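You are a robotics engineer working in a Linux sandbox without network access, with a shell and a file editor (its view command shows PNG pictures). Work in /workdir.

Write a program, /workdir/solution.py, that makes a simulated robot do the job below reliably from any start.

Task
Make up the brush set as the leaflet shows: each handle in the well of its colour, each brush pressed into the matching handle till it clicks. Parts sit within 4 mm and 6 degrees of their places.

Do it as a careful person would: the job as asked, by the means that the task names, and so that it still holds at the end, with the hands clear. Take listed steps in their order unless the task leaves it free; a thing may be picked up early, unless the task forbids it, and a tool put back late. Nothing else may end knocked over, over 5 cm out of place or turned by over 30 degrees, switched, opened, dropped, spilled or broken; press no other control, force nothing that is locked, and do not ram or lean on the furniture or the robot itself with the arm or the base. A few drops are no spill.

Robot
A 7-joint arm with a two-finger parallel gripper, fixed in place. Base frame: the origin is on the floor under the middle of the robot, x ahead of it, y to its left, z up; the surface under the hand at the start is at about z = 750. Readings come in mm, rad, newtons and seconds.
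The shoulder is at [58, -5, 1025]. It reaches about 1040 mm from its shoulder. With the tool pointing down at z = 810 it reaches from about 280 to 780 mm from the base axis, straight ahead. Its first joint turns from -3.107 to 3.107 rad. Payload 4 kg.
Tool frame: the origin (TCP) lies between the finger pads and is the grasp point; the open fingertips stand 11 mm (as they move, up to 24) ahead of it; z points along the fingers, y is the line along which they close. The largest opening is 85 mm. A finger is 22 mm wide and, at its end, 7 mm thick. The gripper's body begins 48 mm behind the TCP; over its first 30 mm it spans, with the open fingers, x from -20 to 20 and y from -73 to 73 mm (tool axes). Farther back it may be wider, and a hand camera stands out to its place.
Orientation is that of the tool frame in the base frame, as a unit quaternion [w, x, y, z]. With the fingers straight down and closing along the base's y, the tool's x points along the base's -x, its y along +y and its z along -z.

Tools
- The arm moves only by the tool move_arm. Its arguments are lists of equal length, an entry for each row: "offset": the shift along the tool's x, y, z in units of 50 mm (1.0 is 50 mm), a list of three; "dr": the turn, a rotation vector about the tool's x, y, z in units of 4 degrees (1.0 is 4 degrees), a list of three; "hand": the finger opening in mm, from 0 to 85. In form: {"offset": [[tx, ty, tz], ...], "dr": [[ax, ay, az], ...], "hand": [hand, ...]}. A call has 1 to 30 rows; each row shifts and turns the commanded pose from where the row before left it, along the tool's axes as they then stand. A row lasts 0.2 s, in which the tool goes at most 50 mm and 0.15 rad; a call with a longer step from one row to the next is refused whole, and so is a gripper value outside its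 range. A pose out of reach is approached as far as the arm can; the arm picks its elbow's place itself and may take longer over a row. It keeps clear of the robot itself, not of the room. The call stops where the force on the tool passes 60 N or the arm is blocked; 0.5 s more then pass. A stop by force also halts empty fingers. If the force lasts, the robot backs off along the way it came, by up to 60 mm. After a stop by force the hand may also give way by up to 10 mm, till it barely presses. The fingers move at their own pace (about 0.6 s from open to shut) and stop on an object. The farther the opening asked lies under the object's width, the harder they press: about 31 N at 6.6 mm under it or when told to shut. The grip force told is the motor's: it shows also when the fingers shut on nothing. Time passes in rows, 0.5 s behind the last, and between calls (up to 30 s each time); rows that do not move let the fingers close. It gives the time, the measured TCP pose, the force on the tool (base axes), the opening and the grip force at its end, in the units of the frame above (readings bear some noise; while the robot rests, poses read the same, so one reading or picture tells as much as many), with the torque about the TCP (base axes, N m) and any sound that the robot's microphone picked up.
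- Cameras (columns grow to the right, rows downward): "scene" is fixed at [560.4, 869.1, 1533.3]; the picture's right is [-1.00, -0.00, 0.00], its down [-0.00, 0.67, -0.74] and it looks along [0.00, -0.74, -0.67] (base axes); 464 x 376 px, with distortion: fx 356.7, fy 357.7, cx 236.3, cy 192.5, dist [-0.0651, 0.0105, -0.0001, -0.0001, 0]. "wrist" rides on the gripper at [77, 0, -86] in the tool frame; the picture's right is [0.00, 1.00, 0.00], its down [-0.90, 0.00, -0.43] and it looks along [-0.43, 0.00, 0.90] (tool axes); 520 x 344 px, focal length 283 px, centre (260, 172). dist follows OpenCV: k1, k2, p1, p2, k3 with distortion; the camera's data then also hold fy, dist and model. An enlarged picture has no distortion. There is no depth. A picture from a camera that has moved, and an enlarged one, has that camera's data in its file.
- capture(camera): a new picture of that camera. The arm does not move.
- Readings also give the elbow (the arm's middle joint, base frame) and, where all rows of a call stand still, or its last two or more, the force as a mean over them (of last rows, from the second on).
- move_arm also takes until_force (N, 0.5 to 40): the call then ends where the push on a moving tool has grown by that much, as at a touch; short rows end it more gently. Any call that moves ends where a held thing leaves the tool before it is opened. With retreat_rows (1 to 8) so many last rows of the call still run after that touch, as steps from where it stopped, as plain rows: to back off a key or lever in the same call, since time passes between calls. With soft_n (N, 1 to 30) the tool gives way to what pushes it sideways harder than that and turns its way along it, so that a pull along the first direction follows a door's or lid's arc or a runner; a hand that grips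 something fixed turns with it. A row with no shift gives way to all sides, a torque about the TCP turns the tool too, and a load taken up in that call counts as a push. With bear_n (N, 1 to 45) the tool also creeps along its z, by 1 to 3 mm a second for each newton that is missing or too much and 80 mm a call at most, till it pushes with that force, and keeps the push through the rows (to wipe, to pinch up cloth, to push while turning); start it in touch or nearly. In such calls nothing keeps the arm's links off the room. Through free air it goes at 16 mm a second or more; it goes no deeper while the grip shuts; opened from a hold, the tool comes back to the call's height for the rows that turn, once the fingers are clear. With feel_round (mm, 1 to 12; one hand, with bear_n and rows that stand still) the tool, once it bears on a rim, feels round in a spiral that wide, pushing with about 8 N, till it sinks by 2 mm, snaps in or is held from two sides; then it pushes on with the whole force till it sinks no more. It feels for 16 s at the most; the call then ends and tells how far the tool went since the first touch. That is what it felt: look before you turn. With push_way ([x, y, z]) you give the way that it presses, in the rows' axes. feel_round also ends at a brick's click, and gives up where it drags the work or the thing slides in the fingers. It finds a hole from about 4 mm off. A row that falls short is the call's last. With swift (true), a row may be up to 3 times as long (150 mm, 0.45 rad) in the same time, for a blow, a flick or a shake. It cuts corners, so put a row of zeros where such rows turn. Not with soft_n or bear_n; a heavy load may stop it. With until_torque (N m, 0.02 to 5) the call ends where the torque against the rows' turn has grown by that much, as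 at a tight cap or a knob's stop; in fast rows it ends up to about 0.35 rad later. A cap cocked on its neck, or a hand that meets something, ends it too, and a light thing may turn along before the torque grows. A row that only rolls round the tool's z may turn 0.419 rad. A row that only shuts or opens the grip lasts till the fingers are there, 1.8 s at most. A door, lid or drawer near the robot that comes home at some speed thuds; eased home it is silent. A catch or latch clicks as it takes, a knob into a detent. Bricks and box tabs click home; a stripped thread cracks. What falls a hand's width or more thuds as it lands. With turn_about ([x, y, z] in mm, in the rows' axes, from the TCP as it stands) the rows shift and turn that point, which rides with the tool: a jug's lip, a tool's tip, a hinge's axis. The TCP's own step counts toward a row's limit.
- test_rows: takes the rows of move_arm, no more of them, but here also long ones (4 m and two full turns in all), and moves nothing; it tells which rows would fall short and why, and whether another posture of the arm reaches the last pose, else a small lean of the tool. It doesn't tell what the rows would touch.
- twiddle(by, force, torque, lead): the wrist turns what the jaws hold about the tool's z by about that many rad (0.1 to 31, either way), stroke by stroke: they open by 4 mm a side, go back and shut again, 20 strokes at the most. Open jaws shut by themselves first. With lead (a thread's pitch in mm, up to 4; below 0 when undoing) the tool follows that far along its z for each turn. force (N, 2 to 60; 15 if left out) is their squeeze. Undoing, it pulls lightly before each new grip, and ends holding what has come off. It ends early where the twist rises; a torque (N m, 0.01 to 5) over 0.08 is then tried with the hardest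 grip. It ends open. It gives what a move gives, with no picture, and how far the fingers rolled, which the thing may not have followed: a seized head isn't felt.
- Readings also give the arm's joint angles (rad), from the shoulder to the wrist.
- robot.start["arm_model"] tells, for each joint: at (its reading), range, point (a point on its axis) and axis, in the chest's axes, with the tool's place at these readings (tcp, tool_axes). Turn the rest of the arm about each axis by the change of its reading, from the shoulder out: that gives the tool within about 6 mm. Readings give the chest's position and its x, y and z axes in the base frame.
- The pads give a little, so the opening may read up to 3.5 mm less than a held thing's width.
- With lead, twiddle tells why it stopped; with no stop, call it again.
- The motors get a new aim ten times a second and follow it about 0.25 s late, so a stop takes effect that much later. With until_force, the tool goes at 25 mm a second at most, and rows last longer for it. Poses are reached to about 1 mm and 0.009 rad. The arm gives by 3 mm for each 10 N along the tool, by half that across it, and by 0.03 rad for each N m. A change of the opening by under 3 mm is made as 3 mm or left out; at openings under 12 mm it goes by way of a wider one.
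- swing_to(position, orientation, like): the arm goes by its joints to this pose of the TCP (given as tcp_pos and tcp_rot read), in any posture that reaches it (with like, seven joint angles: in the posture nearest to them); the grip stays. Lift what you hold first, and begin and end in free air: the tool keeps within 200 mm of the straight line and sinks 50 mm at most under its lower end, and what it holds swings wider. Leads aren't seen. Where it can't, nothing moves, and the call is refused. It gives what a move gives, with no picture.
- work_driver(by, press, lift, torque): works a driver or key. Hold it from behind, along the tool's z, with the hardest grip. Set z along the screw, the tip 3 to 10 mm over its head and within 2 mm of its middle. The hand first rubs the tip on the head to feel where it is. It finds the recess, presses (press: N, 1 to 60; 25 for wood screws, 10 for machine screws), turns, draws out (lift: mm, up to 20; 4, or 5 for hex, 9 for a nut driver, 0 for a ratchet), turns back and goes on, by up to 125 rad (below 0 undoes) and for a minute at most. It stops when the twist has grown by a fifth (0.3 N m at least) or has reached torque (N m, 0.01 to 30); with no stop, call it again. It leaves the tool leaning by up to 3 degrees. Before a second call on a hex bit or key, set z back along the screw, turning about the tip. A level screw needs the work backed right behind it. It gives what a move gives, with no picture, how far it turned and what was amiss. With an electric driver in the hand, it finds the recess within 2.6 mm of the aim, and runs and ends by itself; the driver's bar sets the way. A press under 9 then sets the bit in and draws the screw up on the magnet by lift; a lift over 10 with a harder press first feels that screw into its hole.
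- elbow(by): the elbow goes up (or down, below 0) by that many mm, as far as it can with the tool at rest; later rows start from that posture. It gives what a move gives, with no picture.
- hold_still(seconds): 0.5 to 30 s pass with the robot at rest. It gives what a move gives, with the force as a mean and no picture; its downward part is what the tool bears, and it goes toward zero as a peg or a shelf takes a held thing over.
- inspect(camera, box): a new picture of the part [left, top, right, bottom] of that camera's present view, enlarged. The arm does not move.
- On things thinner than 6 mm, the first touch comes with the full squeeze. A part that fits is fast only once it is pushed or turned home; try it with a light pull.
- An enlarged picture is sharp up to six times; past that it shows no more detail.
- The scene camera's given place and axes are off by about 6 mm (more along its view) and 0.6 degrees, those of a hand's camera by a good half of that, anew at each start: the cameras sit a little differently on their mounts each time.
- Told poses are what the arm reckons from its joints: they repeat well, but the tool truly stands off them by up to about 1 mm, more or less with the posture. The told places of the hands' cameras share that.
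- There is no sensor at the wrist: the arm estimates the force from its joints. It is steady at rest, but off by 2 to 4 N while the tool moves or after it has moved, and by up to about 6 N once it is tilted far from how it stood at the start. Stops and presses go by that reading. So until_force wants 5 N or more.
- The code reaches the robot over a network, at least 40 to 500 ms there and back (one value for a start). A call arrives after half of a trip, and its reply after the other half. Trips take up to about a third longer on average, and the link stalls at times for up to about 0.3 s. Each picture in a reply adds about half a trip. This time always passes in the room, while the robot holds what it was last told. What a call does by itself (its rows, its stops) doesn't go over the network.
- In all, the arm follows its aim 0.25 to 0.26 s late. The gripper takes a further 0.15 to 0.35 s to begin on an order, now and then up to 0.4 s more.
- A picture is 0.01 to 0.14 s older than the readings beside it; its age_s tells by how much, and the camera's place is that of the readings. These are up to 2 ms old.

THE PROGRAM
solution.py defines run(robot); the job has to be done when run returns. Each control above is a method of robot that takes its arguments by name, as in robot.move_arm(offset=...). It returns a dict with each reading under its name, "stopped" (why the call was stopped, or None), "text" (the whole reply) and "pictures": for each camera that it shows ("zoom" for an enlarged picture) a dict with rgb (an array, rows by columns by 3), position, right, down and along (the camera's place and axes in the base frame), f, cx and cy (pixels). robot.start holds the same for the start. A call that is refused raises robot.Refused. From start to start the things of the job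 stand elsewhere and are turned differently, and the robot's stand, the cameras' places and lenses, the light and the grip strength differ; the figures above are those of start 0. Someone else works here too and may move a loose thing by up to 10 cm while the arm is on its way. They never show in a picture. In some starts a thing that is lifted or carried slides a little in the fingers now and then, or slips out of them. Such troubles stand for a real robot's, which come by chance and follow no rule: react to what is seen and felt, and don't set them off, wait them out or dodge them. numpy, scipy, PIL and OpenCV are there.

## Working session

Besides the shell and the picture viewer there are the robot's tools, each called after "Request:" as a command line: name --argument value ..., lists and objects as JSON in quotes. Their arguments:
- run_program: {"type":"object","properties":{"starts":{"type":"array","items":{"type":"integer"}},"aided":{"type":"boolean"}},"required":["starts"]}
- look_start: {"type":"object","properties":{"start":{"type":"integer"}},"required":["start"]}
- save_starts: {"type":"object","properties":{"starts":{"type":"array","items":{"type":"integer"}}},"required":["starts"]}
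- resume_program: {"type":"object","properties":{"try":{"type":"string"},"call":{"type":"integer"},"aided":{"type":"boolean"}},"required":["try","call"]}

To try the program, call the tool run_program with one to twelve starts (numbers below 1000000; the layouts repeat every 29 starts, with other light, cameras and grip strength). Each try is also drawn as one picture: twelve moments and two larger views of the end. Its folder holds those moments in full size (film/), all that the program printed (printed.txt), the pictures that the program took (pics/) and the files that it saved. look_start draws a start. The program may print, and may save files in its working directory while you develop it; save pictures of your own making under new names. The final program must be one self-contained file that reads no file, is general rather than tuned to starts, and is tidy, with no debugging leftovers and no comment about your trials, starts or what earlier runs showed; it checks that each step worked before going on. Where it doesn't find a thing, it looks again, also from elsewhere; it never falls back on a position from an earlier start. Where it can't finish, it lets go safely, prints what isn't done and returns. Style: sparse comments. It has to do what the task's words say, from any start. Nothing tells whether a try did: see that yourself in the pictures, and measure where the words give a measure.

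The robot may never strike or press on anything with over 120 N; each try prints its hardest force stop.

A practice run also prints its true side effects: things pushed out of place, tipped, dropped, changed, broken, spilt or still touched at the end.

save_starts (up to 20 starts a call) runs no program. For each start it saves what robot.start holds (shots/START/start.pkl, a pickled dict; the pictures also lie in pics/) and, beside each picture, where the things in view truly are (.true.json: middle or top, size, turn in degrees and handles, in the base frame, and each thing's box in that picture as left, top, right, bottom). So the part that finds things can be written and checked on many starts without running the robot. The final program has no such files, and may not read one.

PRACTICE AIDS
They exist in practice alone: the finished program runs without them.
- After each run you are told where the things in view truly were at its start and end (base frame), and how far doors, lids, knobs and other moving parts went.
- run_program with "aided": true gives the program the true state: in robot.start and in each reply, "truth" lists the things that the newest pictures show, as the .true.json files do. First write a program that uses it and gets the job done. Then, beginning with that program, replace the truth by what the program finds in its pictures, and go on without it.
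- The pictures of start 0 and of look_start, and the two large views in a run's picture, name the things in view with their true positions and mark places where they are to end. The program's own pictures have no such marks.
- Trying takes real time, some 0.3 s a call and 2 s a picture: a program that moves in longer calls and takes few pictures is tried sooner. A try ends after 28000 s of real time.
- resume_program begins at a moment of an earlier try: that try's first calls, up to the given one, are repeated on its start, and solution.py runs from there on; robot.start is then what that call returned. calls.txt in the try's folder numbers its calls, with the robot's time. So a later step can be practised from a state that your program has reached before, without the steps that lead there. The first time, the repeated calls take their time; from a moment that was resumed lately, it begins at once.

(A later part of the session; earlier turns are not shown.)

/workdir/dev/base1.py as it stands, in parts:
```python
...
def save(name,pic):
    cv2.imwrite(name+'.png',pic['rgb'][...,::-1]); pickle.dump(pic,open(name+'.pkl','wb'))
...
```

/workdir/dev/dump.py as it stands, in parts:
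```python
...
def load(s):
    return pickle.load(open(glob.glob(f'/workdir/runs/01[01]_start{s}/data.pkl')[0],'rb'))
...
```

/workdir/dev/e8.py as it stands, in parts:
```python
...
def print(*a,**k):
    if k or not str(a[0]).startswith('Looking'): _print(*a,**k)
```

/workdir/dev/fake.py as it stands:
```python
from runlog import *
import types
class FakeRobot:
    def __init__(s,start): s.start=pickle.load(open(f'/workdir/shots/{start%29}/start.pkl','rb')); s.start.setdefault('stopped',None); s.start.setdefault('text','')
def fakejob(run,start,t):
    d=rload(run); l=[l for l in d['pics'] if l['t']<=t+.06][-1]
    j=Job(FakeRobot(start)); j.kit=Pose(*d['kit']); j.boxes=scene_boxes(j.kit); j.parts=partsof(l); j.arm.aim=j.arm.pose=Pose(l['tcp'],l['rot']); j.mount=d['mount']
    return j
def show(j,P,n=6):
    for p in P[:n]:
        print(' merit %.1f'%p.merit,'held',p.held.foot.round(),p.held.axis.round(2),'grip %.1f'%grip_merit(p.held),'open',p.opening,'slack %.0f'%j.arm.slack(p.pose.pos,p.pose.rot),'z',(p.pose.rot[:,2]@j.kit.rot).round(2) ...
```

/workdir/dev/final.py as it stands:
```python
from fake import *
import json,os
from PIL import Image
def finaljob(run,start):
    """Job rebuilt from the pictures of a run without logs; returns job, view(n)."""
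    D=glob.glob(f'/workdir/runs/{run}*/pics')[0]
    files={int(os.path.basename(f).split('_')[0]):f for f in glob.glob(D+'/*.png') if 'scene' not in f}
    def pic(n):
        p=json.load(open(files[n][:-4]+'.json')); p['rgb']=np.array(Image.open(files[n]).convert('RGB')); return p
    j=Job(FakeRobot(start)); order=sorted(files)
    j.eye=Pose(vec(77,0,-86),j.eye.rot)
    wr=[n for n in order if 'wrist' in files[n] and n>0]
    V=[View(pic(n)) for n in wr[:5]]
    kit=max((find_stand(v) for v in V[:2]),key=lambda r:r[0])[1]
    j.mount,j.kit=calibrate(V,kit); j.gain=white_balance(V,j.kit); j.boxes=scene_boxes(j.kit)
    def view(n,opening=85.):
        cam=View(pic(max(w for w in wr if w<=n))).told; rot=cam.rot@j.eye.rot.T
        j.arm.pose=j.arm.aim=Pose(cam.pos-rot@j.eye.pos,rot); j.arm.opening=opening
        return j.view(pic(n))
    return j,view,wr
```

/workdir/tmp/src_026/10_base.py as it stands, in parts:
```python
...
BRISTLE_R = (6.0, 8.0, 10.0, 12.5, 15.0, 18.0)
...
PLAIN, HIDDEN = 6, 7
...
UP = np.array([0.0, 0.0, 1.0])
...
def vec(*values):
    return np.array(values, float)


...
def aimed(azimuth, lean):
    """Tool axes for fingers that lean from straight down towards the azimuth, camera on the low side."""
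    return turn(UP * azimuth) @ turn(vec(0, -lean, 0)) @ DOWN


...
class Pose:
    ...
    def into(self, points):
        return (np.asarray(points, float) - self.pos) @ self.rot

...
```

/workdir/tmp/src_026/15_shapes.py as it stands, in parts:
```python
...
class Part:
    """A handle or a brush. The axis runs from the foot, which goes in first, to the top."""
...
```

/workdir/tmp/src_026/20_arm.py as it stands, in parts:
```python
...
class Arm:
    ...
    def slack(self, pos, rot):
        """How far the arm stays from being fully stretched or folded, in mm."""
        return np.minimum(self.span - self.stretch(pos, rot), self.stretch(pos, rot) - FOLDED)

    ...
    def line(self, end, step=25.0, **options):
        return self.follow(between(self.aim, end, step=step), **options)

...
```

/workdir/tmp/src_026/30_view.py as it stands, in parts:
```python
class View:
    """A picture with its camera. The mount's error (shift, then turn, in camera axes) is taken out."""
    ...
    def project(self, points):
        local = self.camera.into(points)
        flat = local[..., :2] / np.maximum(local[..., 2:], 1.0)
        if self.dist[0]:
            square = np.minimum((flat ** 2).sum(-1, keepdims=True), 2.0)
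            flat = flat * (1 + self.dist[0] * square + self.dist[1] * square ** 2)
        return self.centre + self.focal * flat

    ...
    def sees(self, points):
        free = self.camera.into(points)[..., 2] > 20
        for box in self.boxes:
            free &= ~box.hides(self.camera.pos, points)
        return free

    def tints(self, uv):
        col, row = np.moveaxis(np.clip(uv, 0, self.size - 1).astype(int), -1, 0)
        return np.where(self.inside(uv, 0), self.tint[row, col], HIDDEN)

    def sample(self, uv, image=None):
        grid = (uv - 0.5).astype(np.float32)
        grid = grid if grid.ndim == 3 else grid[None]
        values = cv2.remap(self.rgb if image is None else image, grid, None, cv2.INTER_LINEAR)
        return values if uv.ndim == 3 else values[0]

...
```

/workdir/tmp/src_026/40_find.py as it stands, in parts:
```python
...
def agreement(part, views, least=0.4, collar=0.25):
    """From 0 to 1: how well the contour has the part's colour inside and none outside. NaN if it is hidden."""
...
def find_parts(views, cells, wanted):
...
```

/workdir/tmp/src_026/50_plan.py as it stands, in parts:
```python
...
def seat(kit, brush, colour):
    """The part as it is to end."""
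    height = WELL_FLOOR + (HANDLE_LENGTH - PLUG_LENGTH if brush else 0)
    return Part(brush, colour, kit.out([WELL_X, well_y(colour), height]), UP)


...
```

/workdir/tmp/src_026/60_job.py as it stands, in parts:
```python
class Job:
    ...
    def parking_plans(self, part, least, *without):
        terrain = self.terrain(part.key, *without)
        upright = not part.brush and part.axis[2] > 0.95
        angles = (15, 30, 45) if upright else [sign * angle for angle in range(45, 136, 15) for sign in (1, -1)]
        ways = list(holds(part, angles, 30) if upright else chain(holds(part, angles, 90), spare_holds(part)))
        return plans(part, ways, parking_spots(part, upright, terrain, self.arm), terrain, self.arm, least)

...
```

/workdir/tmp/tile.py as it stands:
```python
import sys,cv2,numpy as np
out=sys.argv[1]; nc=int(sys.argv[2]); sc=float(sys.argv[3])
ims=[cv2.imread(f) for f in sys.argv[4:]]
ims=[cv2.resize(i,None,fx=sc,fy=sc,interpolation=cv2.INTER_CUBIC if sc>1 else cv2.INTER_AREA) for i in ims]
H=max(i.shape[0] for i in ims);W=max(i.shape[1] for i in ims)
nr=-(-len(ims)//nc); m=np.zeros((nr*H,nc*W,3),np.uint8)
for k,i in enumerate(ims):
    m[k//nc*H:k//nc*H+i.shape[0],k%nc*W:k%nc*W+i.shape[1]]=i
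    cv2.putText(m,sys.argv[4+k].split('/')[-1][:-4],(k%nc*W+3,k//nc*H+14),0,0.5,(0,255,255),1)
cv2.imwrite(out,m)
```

```bash
cd /workdir; python3 tmp/tile.py tmp/m.png 2 1.0 runs/026_start270/film/06_309s.png runs/026_start270/film/07_424s.png runs/026_start270/film/08_583s.png runs/026_start270/film/09_762s.png; awk '$2>400 && $2<640' runs/026_start270/calls.txt | awk '{printf "%s:%s:%s ", $1,$2,substr($4,1,4)}'; echo; ls runs/026_start270/pics | grep png | tr '\n' ' '
```

```text
299:401.7:move 300:402.0:test 301:403.6:move 302:404.7:move 303:407.7:move 304:408.9:move 305:410.3:move 306:410.5:test 307:415.9:move 308:416.1:test 309:419.3:move 310:420.7:move 311:420.9:capt 312:421.0:insp 313:421.9:insp 314:422.5:insp 315:424.0:move 316:426.0:move 317:428.6:move 318:429.4:move 319:430.6:move 320:432.5:move 321:434.6:move 322:435.4:test 323:439.8:move 324:439.9:capt 325:440.1:insp 326:440.4:test 327:442.4:move 328:442.5:capt 329:442.7:insp 330:444.9:move 331:445.3:test 332:447.1:move 333:448.2:move 334:451.0:move 335:452.2:move 336:453.6:move 337:453.8:test 338:460.6:move 339:461.6:move 340:461.8:test 341:465.0:move 342:466.4:move 343:466.5:capt 344:466.7:insp 345:467.4:insp 346:467.8:insp 347:469.1:move 348:470.1:move 349:471.1:move 350:473.1:move 351:476.0:move 352:476.8:move 353:478.4:move 354:480.4:move 355:482.3:move 356:483.0:test 357:487.0:move 358:487.1:capt 359:487.3:insp 360:487.6:test 361:489.6:move 362:489.7:capt 363:489.9:insp 364:491.8:move 365:492.2:test 366:493.8:move 367:494.8:move 368:495.8:move 369:496.8:move 370:499.4:move 371:500.7:move 372:502.1:move 373:502.3:test 374:506.5:move 375:506.7:test 376:509.9:move 377:511.4:move 378:511.5:capt 379:511.7:insp 380:512.5:insp 381:513.0:insp 382:514.5:move 383:515.5:move 384:516.5:move 385:518.5:move 386:521.2:move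 387:522.1:move 388:523.3:move 389:525.1:move 390:527.0:move 391:527.7:test 392:531.3:move 393:531.4:capt 394:531.6:insp 395:531.9:test 396:533.9:move 397:534.0:capt 398:534.2:insp 399:536.4:move 400:536.8:test 401:538.5:move 402:539.6:move 403:542.2:move 404:543.4:move 405:544.8:move 406:545.0:test 407:550.0:move 408:550.2:test 409:553.4:move 410:554.8:move 411:554.9:capt 412:555.1:insp 413:555.9:insp 414:556.3:insp 415:557.6:move 416:558.6:move 417:559.6:move 418:561.6:move 419:564.3:move 420:565.1:move 421:566.1:move 422:568.0:move 423:570.0:move 424:570.6:test 425:573.6:move 426:576.0:move 427:576.1:capt 428:576.3:insp 429:576.5:test 430:578.3:move 431:578.4:capt 432:578.6:insp 433:580.6:move 434:580.8:test 435:582.4:move 436:583.4:move 437:585.8:move 438:587.2:move 439:588.4:move 440:589.9:move 441:591.5:move 442:591.6:test 443:595.0:move 444:598.5:move 445:598.6:capt 446:598.9:test 447:601.7:move 448:601.9:capt 449:602.0:test 450:604.6:move 451:604.8:capt 452:605.0:test 453:607.8:move 454:608.0:capt 455:608.3:test 456:610.9:move 457:611.0:capt 458:611.3:test 459:614.3:move 460:614.4:capt 461:614.6:test 462:617.4:move 463:617.5:capt 464:617.7:test 465:620.9:move 466:621.0:capt 467:621.3:test 468:623.7:move 469:623.8:capt 470:624.0:test 471:627.6:move 472:627.7:capt 473:628.0:test 474:631.2:move 475:631.3:capt 476:634.2:test 477:637.4:move 478:638.6:move 479:638.7:capt 480:638.9:test 
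000_scene.png 000_wrist.png 001_scene.png 008_wrist.png 011_wrist.png 015_wrist.png 018_wrist.png 022_wrist.png 025_wrist.png 029_wrist.png 032_wrist.png 036_wrist.png 039_wrist.png 043_wrist.png 046_wrist.png 050_wrist.png 053_wrist.png 057_wrist.png 060_wrist.png 071_wrist.png 072_zoom.png 075_wrist.png 076_zoom.png 104_wrist.png 105_zoom.png 108_wrist.png 109_zoom.png 126_wrist.png 127_zoom.png 128_zoom.png 137_wrist.png 138_zoom.png 142_wrist.png 143_zoom.png 147_wrist.png 148_zoom.png 168_wrist.png 169_zoom.png 170_zoom.png 177_wrist.png 178_zoom.png 182_wrist.png 183_zoom.png 187_wrist.png 188_zoom.png 203_wrist.png 204_zoom.png 205_zoom.png 214_wrist.png 215_zoom.png 219_wrist.png 220_zoom.png 223_wrist.png 224_zoom.png 241_wrist.png 242_zoom.png 243_zoom.png 251_wrist.png 252_zoom.png 257_wrist.png 258_zoom.png 261_wrist.png 262_zoom.png 276_wrist.png 277_zoom.png 278_zoom.png 286_wrist.png 287_zoom.png 291_wrist.png 292_zoom.png 295_wrist.png 296_zoom.png 311_wrist.png 312_zoom.png 313_zoom.png 322_wrist.png 323_zoom.png 328_wrist.png 329_zoom.png 332_wrist.png 333_zoom.png 347_wrist.png 348_zoom.png 349_zoom.png 350_zoom.png 361_wrist.png 362_zoom.png 365_wrist.png 366_zoom.png 381_wrist.png 382_zoom.png 383_zoom.png 384_zoom.png 397_wrist.png 398_zoom.png 401_wrist.png 402_zoom.png 418_wrist.png 419_zoom.png 420_zoom.png 421_zoom.png 434_wrist.png 435_zoom.png 438_wrist.png 439_zoom.png 453_wrist.png 454_zoom.png 455_zoom.png 456_zoom.png 469_wrist.png 470_zoom.png 473_wrist.png 474_zoom.png 488_wrist.png 491_wrist.png 494_wrist.png 497_wrist.png 500_wrist.png 504_wrist.png 507_wrist.png 510_wrist.png 513_wrist.png 516_wrist.png 519_wrist.png 523_wrist.png 526_wrist.png 529_wrist.png 533_wrist.png 536_wrist.png 539_wrist.png 542_wrist.png 545_wrist.png 548_wrist.png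 552_wrist.png 553_zoom.png 556_wrist.png 557_zoom.png 572_wrist.png 573_zoom.png 574_zoom.png 575_zoom.png 594_wrist.png 597_wrist.png 600_wrist.png 603_wrist.png 606_wrist.png 609_wrist.png 612_wrist.png 615_wrist.png 618_wrist.png 621_wrist.png 625_wrist.png 629_wrist.png 632_wrist.png 635_wrist.png 638_wrist.png 641_wrist.png 644_wrist.png 647_wrist.png 650_wrist.png 653_wrist.png 661_wrist.png 664_wrist.png 667_wrist.png 670_wrist.png 673_wrist.png 676_wrist.png 679_wrist.png 682_wrist.png 685_wrist.png 688_wrist.png 691_wrist.png 696_wrist.png 699_wrist.png 702_wrist.png 705_wrist.png 708_wrist.png 711_wrist.png 714_wrist.png 717_wrist.png 720_wrist.png 727_wrist.png 730_wrist.png 734_wrist.png 737_wrist.png 740_wrist.png 743_wrist.png 746_wrist.png 749_wrist.png 752_wrist.png 755_wrist.png 758_wrist.png 762_wrist.png 765_wrist.png 768_wrist.png 771_wrist.png 774_wrist.png 778_wrist.png 781_wrist.png 784_wrist.png 787_wrist.png 795_wrist.png 796_zoom.png 797_zoom.png 798_zoom.png 799_zoom.png 800_zoom.png 801_zoom.png 
```

View /workdir/tmp/m.png

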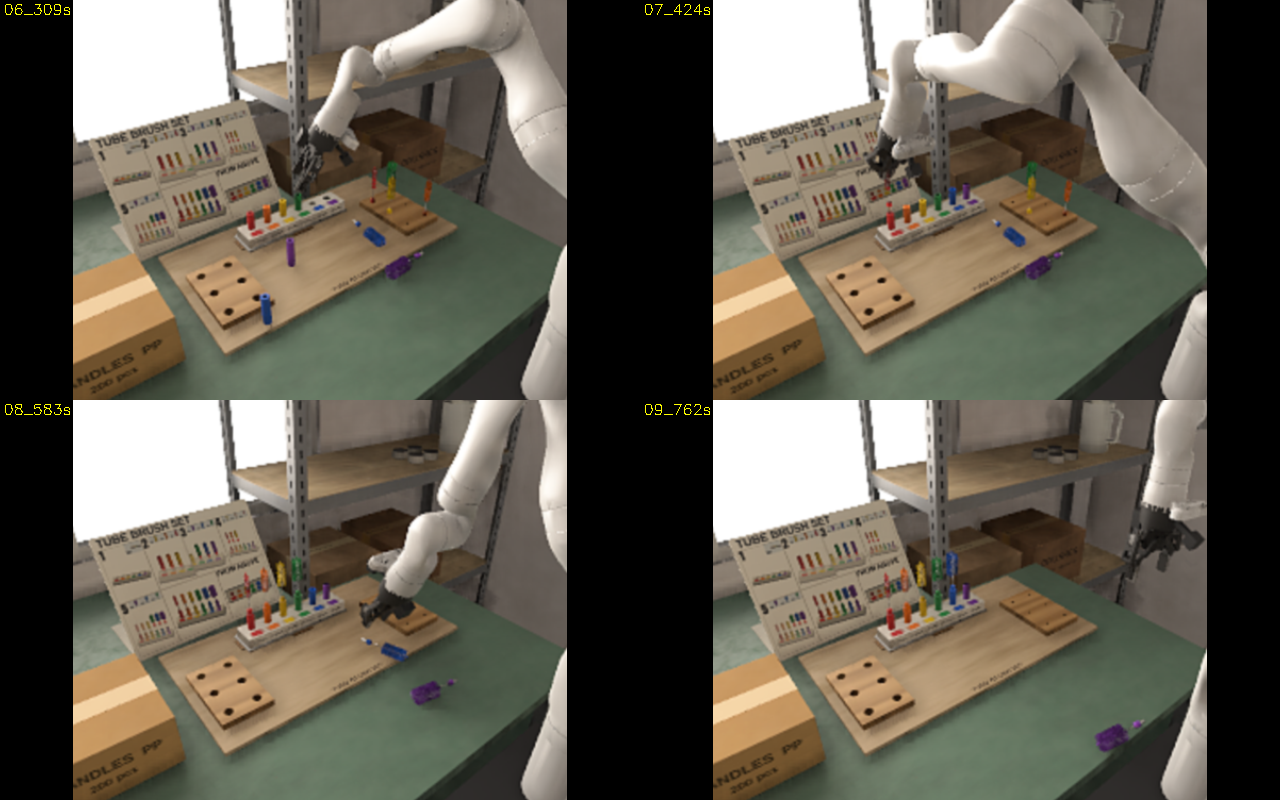

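```bash
cd /workdir; python3 tmp/tile.py tmp/m.png 3 0.9 runs/026_start270/film/0[0-5]*.png; cat > dev/t270.py <<'E'
from final import *
j,view,wr=finaljob('026_start270',270)
print(j.kit.pos.round(),j.kit.yaw)
V=[view(n) for n in wr[5:16]]
cells = j.kit.out(np.moveaxis(np.mgrid[-520:115:5, -560:480:5, 4:135:5], 0, -1))
F=find_parts(V,cells,Job.ORDER)
for k,p in F.items(): print(p.name,j.kit.into(p.middle).round(),(p.axis@j.kit.rot).round(2))
pickle.dump({k:(p.foot,p.axis) for k,p in F.items()},open('/workdir/tmp/f270.pkl','wb'))
for key in ((True,4),(True,5)):
    p=F[key]
    for n in wr[16:]:
        v=view(n)
        uv=v.project(p.middle)
        a=agreement(p,[v])
        if not np.isnan(a): print(p.name,n,round(a,2))
        if n>500: break
E
cd dev; python3 t270.py
```

```text
[729.  79. 750.] 0.0016764229731405025
purple handle [-134.   96.   47.] [-0. -0.  1.]
yellow brush [-129. -217.   75.] [-0.01 -0.01  1.  ]
green handle [-217.   -4.   47.] [-0. -0.  1.]
orange brush [-195. -281.   75.] [-0.01 -0.    1.  ]
purple brush [-292. -109.   18.] [-0.05  1.   -0.02]
green brush [ -65. -282.   75.] [-0.01 -0.    1.  ]
blue handle [-250.  230.   47.] [-0. -0.  1.]
red handle [-290.  244.   35.] [-0. -0.  1.]
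blue brush [  -4. -319.   29.] [ 0.86  0.5  -0.06]
red brush [ -64. -217.   76.] [ 0. -0.  1.]
orange handle [-238.   91.   47.] [-0. -0.  1.]
yellow handle [ -6. 278.  47.] [-0.  0.  1.]
blue brush 71 0.85
blue brush 75 0.77
blue brush 104 0.0
blue brush 108 0.0
blue brush 126 0.0
blue brush 137 0.0
blue brush 147 0.0
blue brush 328 0.0
blue brush 332 0.0
blue brush 361 0.0
blue brush 365 0.0
blue brush 401 0.0
blue brush 434 0.0
blue brush 438 0.0
blue brush 497 0.0
blue brush 500 0.0
blue brush 504 0.0
purple brush 104 0.63
purple brush 108 0.91
purple brush 147 0.9
purple brush 397 0.63
purple brush 500 0.0
purple brush 504 0.0
```

View /workdir/tmp/m.png

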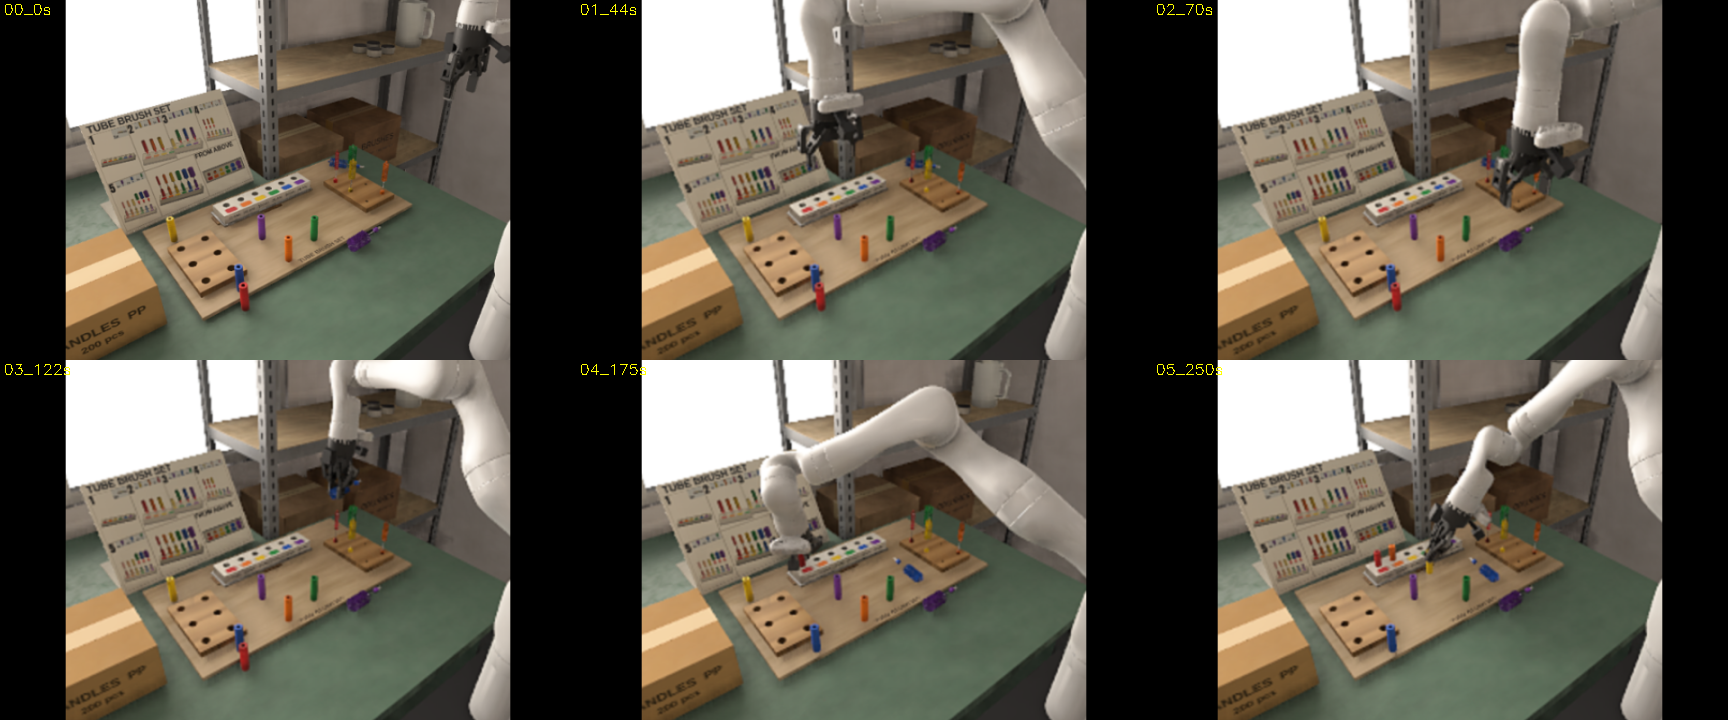

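```bash
cd /workdir; cat > dev/t270b.py <<'E'
from final import *
j,view,wr=finaljob('026_start270',270)
cells = j.kit.out(np.moveaxis(np.mgrid[-640:115:5, -560:480:5, 4:135:5], 0, -1))
for a,b in ((488,519),(523,548),(594,625),(661,691),(727,758)):
    V=[view(n) for n in wr if a<=n<=b]
    F=find_parts(V,cells,[(True,4),(True,5)])
    for k,p in F.items(): print(a,b,p.name,j.kit.into(p.middle).round(),(p.axis@j.kit.rot).round(2))
E
cd dev; python3 t270b.py; cd ..; P=runs/026_start270/pics; python3 tmp/tile.py tmp/m.png 4 0.8 $P/397_wrist.png $P/434_wrist.png $P/469_wrist.png $P/473_wrist.png $P/500_wrist.png $P/504_wrist.png $P/507_wrist.png $P/510_wrist.png $P/513_wrist.png $P/516_wrist.png $P/519_wrist.png $P/533_wrist.png
```

```text
488 519 blue brush [-234. -108.   27.] [-0.89 -0.46 -0.02]
523 548 blue brush [-234. -109.   27.] [-0.88 -0.48 -0.04]
```

View /workdir/tmp/m.png

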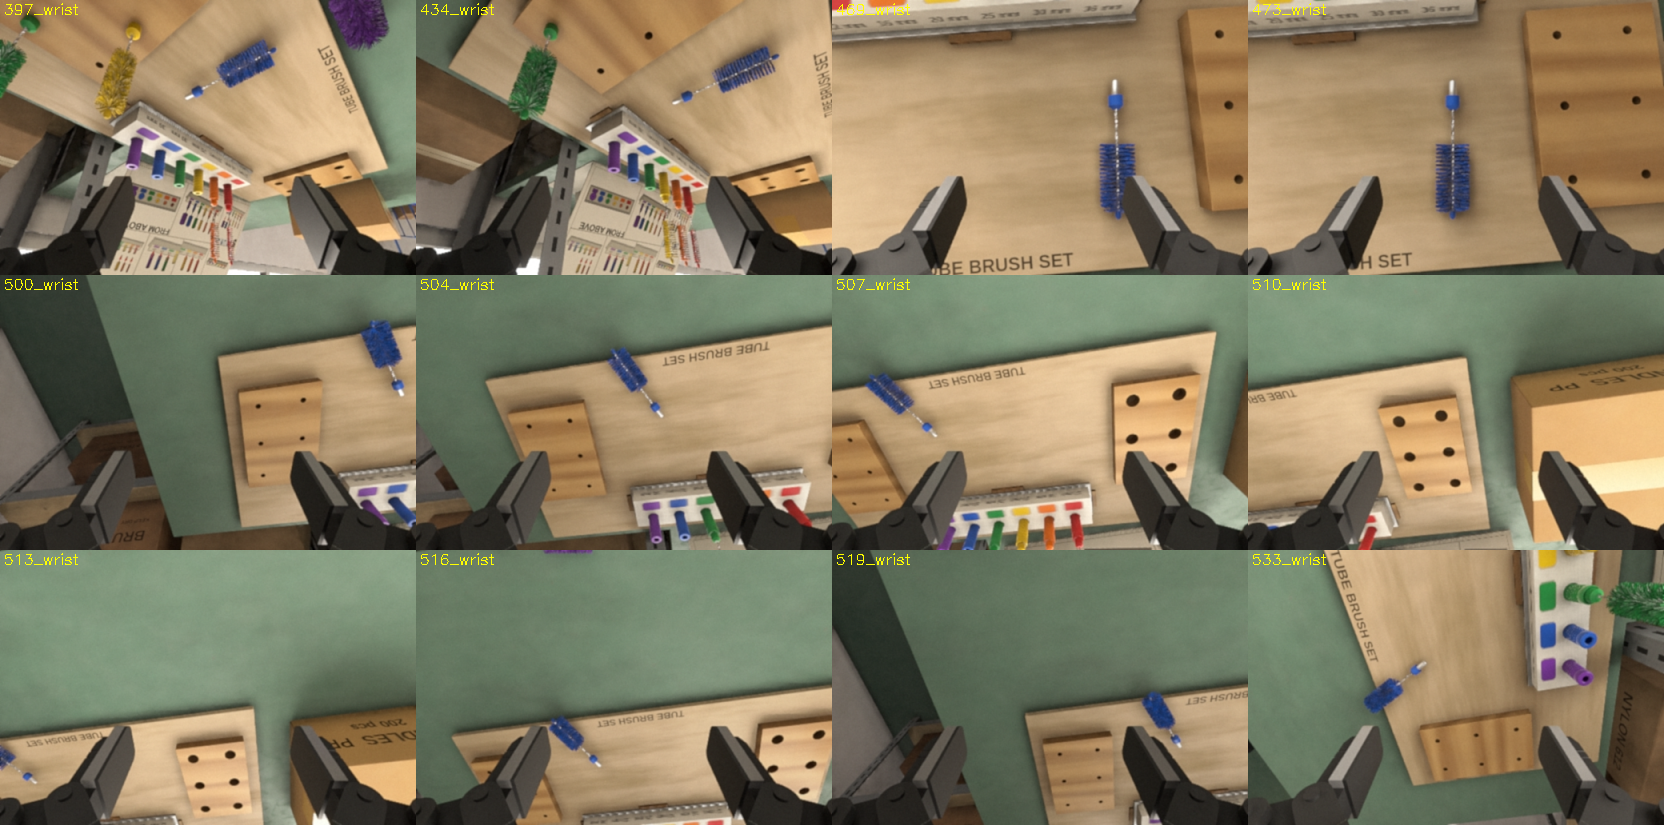

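```bash
cd /workdir; cat > dev/t270c.py <<'E'
from final import *
j,view,wr=finaljob('026_start270',270)
print(j.arm.shoulder,j.arm.hand_length,j.arm.span)
j.seated=set(Job.ORDER[:-1]); j.parts={k:seat(j.kit,*k) for k in j.seated}
j.arm.aim=j.arm.pose=Pose(vec(400,0,1000),aimed(0,0))
import time
for colour in (5,0):
  for x in (204,230,260,290):
    for y,ang in ((6,90),(6,45),(6,0),(6,180),(100,90),(200,90)):
        axis=vec(np.cos(np.radians(ang)),np.sin(np.radians(ang)),0)
        p=Part(True,colour,vec(x,y,750+BRISTLE_R[colour])-axis*60.5,axis); j.parts[p.key]=p
        P=j.parking_plans(p,-np.inf)
        print(colour,x,y,ang,len(P),'%.1f slack %.0f'%(P[0].merit,j.arm.slack(P[0].pose.pos,P[0].pose.rot)) if P else '', (P[0].pose.rot[:,2].round(2),P[0].held.grasp) if P else '')
E
cd dev; python3 t270c.py; cd ..; P=runs/026_start270/pics; python3 tmp/tile.py tmp/m.png 3 1.0 $P/001_scene.png $P/523_wrist.png $P/536_wrist.png $P/539_wrist.png $P/612_wrist.png $P/621_wrist.png
```

```text
[  60.2   -5.4 1024.7] 309.5005492725336 735.2226035767326
5 204 6 90 511 1.5 slack 24 (array([-0.15, -0.5 , -0.85]), 'body')
5 204 6 45 170 3.3 slack 62 (array([-0.35, -0.35, -0.87]), 'body')
5 204 6 0 184 3.5 slack 82 (array([-0.5 , -0.  , -0.87]), 'body')
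5 204 6 180 498 2.1 slack 39 (array([-0.5 , -0.15, -0.85]), 'body')
5 204 100 90 280 3.5 slack 43 (array([-0.17, -0.26, -0.95]), 'body')
5 204 200 90 248 4.3 slack 97 (array([ 0.  , -0.26, -0.97]), 'body')
5 230 6 90 412 2.7 slack 41 (array([-0.15, -0.5 , -0.85]), 'body')
5 230 6 45 236 3.6 slack 42 (array([-0.3 , -0.06, -0.95]), 'body')
5 230 6 0 308 3.6 slack 105 (array([-0.5 , -0.  , -0.87]), 'body')
5 230 6 180 236 3.1 slack 39 (array([-0.5 ,  0.  , -0.87]), 'body')
5 230 100 90 326 3.7 slack 78 (array([-0.25, -0.26, -0.93]), 'body')
5 230 200 90 292 4.3 slack 108 (array([ 0.  , -0.26, -0.97]), 'body')
5 260 6 90 286 3.5 slack 54 (array([-0.34, -0.  , -0.94]), 'body')
5 260 6 45 226 4.0 slack 42 (array([-0.18, -0.18, -0.97]), 'body')
5 260 6 0 156 4.2 slack 62 (array([-0.26, -0.  , -0.97]), 'body')
5 260 6 180 196 3.6 slack 56 (array([-0.5 ,  0.  , -0.87]), 'body')
5 260 100 90 366 3.9 slack 81 (array([-0.17, -0.26, -0.95]), 'body')
5 260 200 90 268 4.5 slack 75 (array([-0.09, -0.  , -1.  ]), 'body')
5 290 6 90 326 3.8 slack 83 (array([-0.34, -0.  , -0.94]), 'body')
5 290 6 45 236 4.2 slack 70 (array([-0.18, -0.18, -0.97]), 'body')
5 290 6 0 160 4.5 slack 91 (array([-0.26, -0.  , -0.97]), 'body')
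5 290 6 180 352 3.9 slack 86 (array([-0.5 ,  0.  , -0.87]), 'body')
5 290 100 90 340 4.1 slack 84 (array([-0.08, -0.26, -0.96]), 'body')
5 290 200 90 168 4.7 slack 77 (array([ 0., -0., -1.]), 'body')
0 204 6 90 0  
0 204 6 45 16 -12.1 slack 66 (array([-0.35, -0.35, -0.87]), 'body')
0 204 6 0 20 -7.0 slack 12 (array([-0.26, -0.08, -0.96]), 'body')
0 204 6 180 12 -13.0 slack 37 (array([-0.5 ,  0.  , -0.87]), 'body')
0 204 100 90 36 -1.0 slack 12 (array([ 0.  , -0.26, -0.97]), 'body')
0 204 200 90 52 2.0 slack 26 (array([ 0., -0., -1.]), 'body')
0 230 6 90 4 -14.3 slack 12 (array([ 0.  , -0.5 , -0.87]), 'body')
0 230 6 45 36 -0.6 slack 17 (array([-0.18, -0.18, -0.97]), 'body')
0 230 6 0 56 0.7 slack 35 (array([-0.26, -0.  , -0.97]), 'body')
0 230 6 180 16 -11.3 slack 37 (array([-0.26,  0.  , -0.97]), 'collar')
0 230 100 90 60 -0.1 slack 27 (array([ 0.  , -0.26, -0.97]), 'body')
0 230 200 90 122 0.2 slack 39 (array([ 0., -0., -1.]), 'body')
0 260 6 90 16 -13.0 slack 32 (array([ 0.  , -0.5 , -0.87]), 'body')
0 260 6 45 60 1.0 slack 45 (array([-0.18, -0.18, -0.97]), 'body')
0 260 6 0 52 1.2 slack 65 (array([-0.26, -0.  , -0.97]), 'body')
0 260 6 180 32 -1.1 slack 17 (array([-0.26,  0.  , -0.97]), 'body')
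0 260 100 90 32 -0.8 slack 23 (array([ 0.  , -0.26, -0.97]), 'body')
0 260 200 90 0  
0 290 6 90 32 -5.9 slack 32 (array([-0.08, -0.26, -0.96]), 'body')
0 290 6 45 60 1.2 slack 73 (array([-0.18, -0.18, -0.97]), 'body')
0 290 6 0 60 1.5 slack 95 (array([-0.26, -0.  , -0.97]), 'body')
0 290 6 180 90 0.5 slack 46 (array([-0.26,  0.  , -0.97]), 'body')
0 290 100 90 44 0.4 slack 45 (array([ 0.  , -0.26, -0.97]), 'body')
0 290 200 90 0  
```

View /workdir/tmp/m.png

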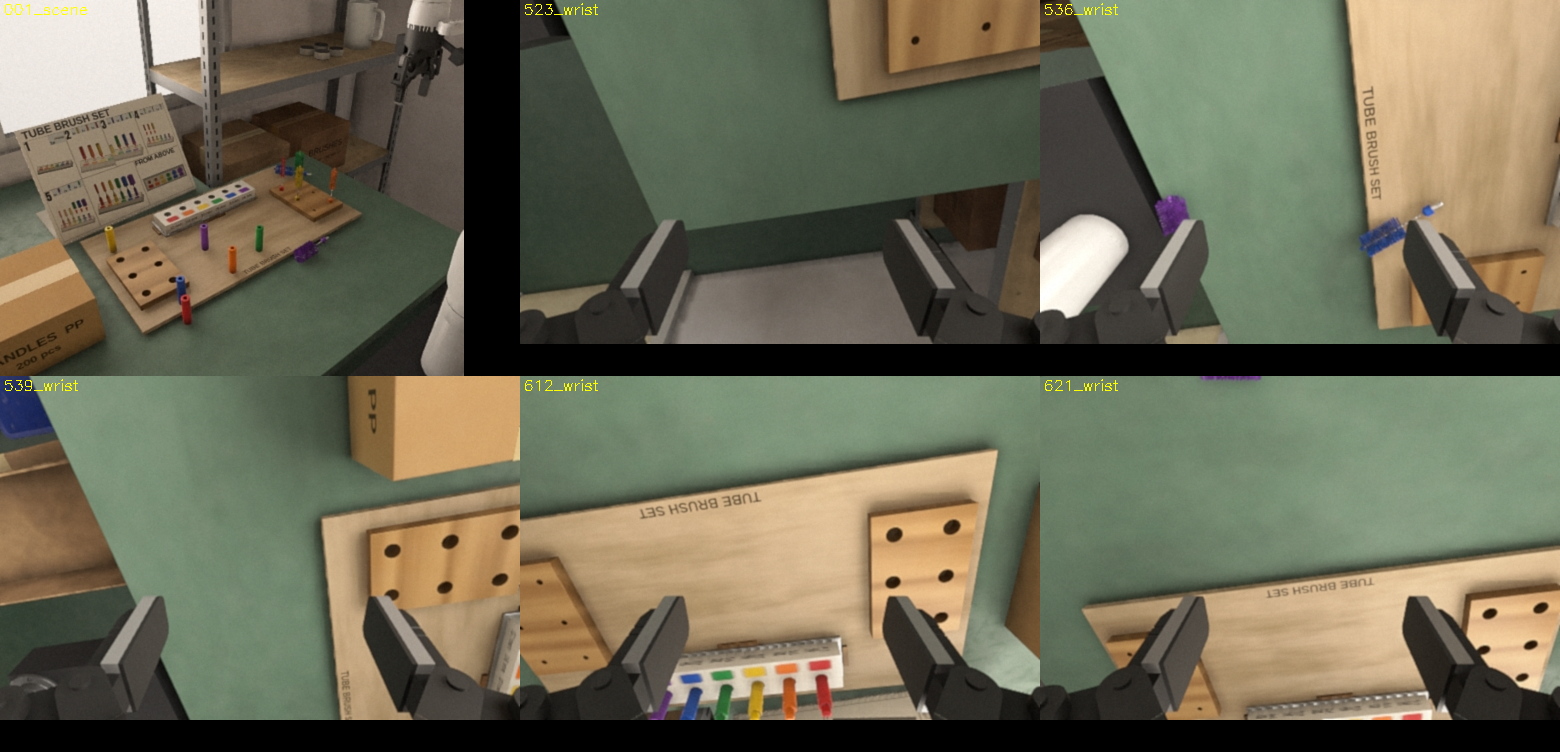

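```bash
cd /workdir; sed -n 1,110p src/30_view.py
```

```text
class View:
    """A picture with its camera. The mount's error (shift, then turn, in camera axes) is taken out."""

    def __init__(self, picture, mount=np.zeros(6), gain=np.ones(3)):
        raw = picture["rgb"].astype(np.float32)
        self.rgb = np.where(raw > 250, raw, np.minimum(raw * gain, 255)).astype(np.float32)
        self.told = Pose(np.array(picture["position"], float), Rotation.from_matrix(
            np.column_stack([picture["right"], picture["down"], picture["along"]])).as_matrix())
        self.focal = vec(picture["f"], picture.get("fy", picture["f"]))
        self.centre = vec(picture["cx"], picture["cy"])
        self.dist = picture.get("dist", (0.0, 0.0))
        self.size = vec(*self.rgb.shape[1::-1])
        self.remount(mount)
        hue, saturation, value = cv2.split(cv2.cvtColor(cv2.GaussianBlur(self.rgb, (0, 0), 0.6), cv2.COLOR_RGB2HSV))
        self.tint = np.full(hue.shape, PLAIN, np.uint8)
        self.boxes = []
        strength = saturation * (0.8 + value / 730) - 2 / (value + 1)
        for colour, (hues, least) in enumerate(TINTS):
            mask = (strength > np.interp((hue + 16) % 360 - 16, hues, least, 2, 2)).astype(np.uint8)
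            mask = cv2.morphologyEx(mask, cv2.MORPH_CLOSE, np.ones((3, 3))) * (self.tint == PLAIN)
            self.tint[cv2.morphologyEx(mask, cv2.MORPH_OPEN, np.ones((3, 3))) > 0] = colour

    def remount(self, mount):
        self.camera = Pose(self.told.out(mount[:3]), self.told.rot @ turn(mount[3:]))

    def project(self, points):
        local = self.camera.into(points)
        flat = local[..., :2] / np.maximum(local[..., 2:], 1.0)
        if self.dist[0]:
            square = np.minimum((flat ** 2).sum(-1, keepdims=True), 2.0)
            flat = flat * (1 + self.dist[0] * square + self.dist[1] * square ** 2)
        return self.centre + self.focal * flat

    def scale(self, point):
        return self.focal[0] / max(self.camera.into(point)[2], 1.0)

    def inside(self, uv, margin=1.0):
        return ((uv > margin) & (uv < self.size - margin)).all(-1)

    def hide(self, points, colour=None):
        """Marks a convex thing's pixels, or those of one colour, as telling nothing about the parts."""
        if self.camera.into(points)[..., 2].min() > 3:
            hull = cv2.convexHull(self.project(points).reshape(-1, 2).astype(np.int32))
            marked = cv2.fillConvexPoly(self.tint.copy(), hull, HIDDEN)
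            self.tint = marked if colour is None else np.where(self.tint == colour, marked, self.tint)

    def sees(self, points):
        free = self.camera.into(points)[..., 2] > 20
        for box in self.boxes:
            free &= ~box.hides(self.camera.pos, points)
        return free

    def tints(self, uv):
        col, row = np.moveaxis(np.clip(uv, 0, self.size - 1).astype(int), -1, 0)
        return np.where(self.inside(uv, 0), self.tint[row, col], HIDDEN)

    def sample(self, uv, image=None):
        grid = (uv - 0.5).astype(np.float32)
        grid = grid if grid.ndim == 3 else grid[None]
        values = cv2.remap(self.rgb if image is None else image, grid, None, cv2.INTER_LINEAR)
        return values if uv.ndim == 3 else values[0]

    def strips(self, uv, normals, reach, image=None):
        steps = np.arange(-np.ceil(reach), np.ceil(reach) + 0.1, 0.5)
        return steps, self.sample(uv[:, None] + normals[:, None] * steps[:, None], image)


def peaks(steps, response):
    index = np.clip(response.argmax(1), 1, len(steps) - 2)
    before, top, after = (response[np.arange(len(index)), index + k] for k in (-1, 0, 1))
    fine = np.clip((before - after) / np.minimum(2 * (before - 2 * top + after), -1e-9), -1, 1)
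    return steps[index] + fine * (steps[1] - steps[0]), top


def slope(values, sigma=2.0):
    return ndimage.gaussian_filter1d(values, sigma, axis=1, order=1, mode="nearest")


def stand_pattern(cell):
    x, y = np.meshgrid(np.arange(-33, 33.1, cell), np.arange(-141, 141.1, cell), indexing="ij")
    pattern = np.ones(x.shape + (3,), np.float32)
    for colour, paint in enumerate(PAINT):
        pattern[(abs(x - LABEL_X) < LABEL_HALF[0]) & (abs(y - well_y(colour)) < LABEL_HALF[1])] = paint
        pattern[np.hypot(x - WELL_X, y - well_y(colour)) < WELL_R] = 0.25
    return cv2.GaussianBlur(pattern, (0, 0), 2.0 / cell)


def match_stand(view, centre, yaws, radius, cell):
    pattern = stand_pattern(cell)
    xs, ys = (np.arange(-(radius // cell) - n // 2, radius // cell + n // 2 + 1) * cell for n in pattern.shape[:2])
    grid = np.stack(np.meshgrid(xs, ys, [STAND_TOP], indexing="ij"), -1)[:, :, 0]
    best = (-1.0, None)
    for yaw in yaws:
        frame = Pose(centre, turn(UP * yaw))
        flat = view.sample(view.project(frame.out(grid)))
        ripple = 3.0 * (np.indices(flat.shape).sum(0) % 2).astype(np.float32)
        _, score, _, (col, row) = cv2.minMaxLoc(cv2.matchTemplate(flat + ripple, pattern, cv2.TM_CCOEFF_NORMED))
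        if score > best[0]:
            middle = vec(xs[row + pattern.shape[0] // 2], ys[col + pattern.shape[1] // 2], 0)
            best = (score, Pose(frame.out(middle), frame.rot))
    return best


def find_stand(view):
    _, kit = match_stand(view, vec(0, 0, TABLE_Z), np.radians(np.arange(0, 360, 5)), 1000, 5.5)
    return match_stand(view, kit.pos, kit.yaw + np.radians(np.arange(-5, 5.1, 1)), 20, 1.5)


def stand_marks(wells=range(6), labels=range(6)):
    """Points on the edges of wells and labels with their outward directions, in the kit frame."""
```

```bash
cd /workdir; cat > dev/cov.py <<'E'
from final import *
j,view,wr=finaljob('026_start270',270)
# mosaic of the table at z=0 from the survey views
g=np.moveaxis(np.mgrid[-700:300:2.,-700:900:2.,0:1],0,-1)[:,:,0]
W=j.kit.out(g)
acc=np.zeros(g.shape[:2]+(3,)); cnt=np.zeros(g.shape[:2]); cov=np.zeros(g.shape[:2])
for n in [n for n in wr if 594<=n<=653]:
    v=view(n); uv=v.project(W); ok=(v.tints(uv)!=HIDDEN)&(v.camera.into(W)[...,2]>20)
    acc+=v.sample(uv)*ok[...,None]; cnt+=ok
    W2=W+15*UP; ok2=(v.tints(v.project(W2))!=HIDDEN)&v.sees(W2.reshape(-1,3)).reshape(ok.shape); cov+=ok2
S=View({**json.load(open('/workdir/runs/026_start270/pics/001_scene.json')),'rgb':np.array(Image.open('/workdir/runs/026_start270/pics/001_scene.png').convert('RGB'))})
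sc=S.sample(S.project(W))
m=(acc/np.maximum(cnt,1)[...,None])
c=cv2.applyColorMap((np.clip(cov,0,6)*42).astype(np.uint8),cv2.COLORMAP_JET)[...,::-1]
out=[]
for im in (m,c,np.clip(sc*1.5,0,255)):
    im=np.ascontiguousarray(im.astype(np.uint8)[::-1,::-1])
    for x in range(-700,300,100):
        r=int((298-x)/2); cv2.line(im,(0,r),(10,r),(255,255,255)); cv2.putText(im,str(x),(12,r+4),0,0.4,(255,255,255))
    for y in range(-600,900,100):
        r=int((898-y)/2); cv2.line(im,(r,0),(r,10),(255,255,255)); cv2.putText(im,str(y),(r-12,22),0,0.4,(255,255,255))
    out.append(im)
Image.fromarray(np.vstack([np.hstack(out[:2]),np.hstack([out[2],0*out[2]])])).save('/workdir/tmp/m.png')
E
cd dev; python3 cov.py
```

```text
(no output)
```

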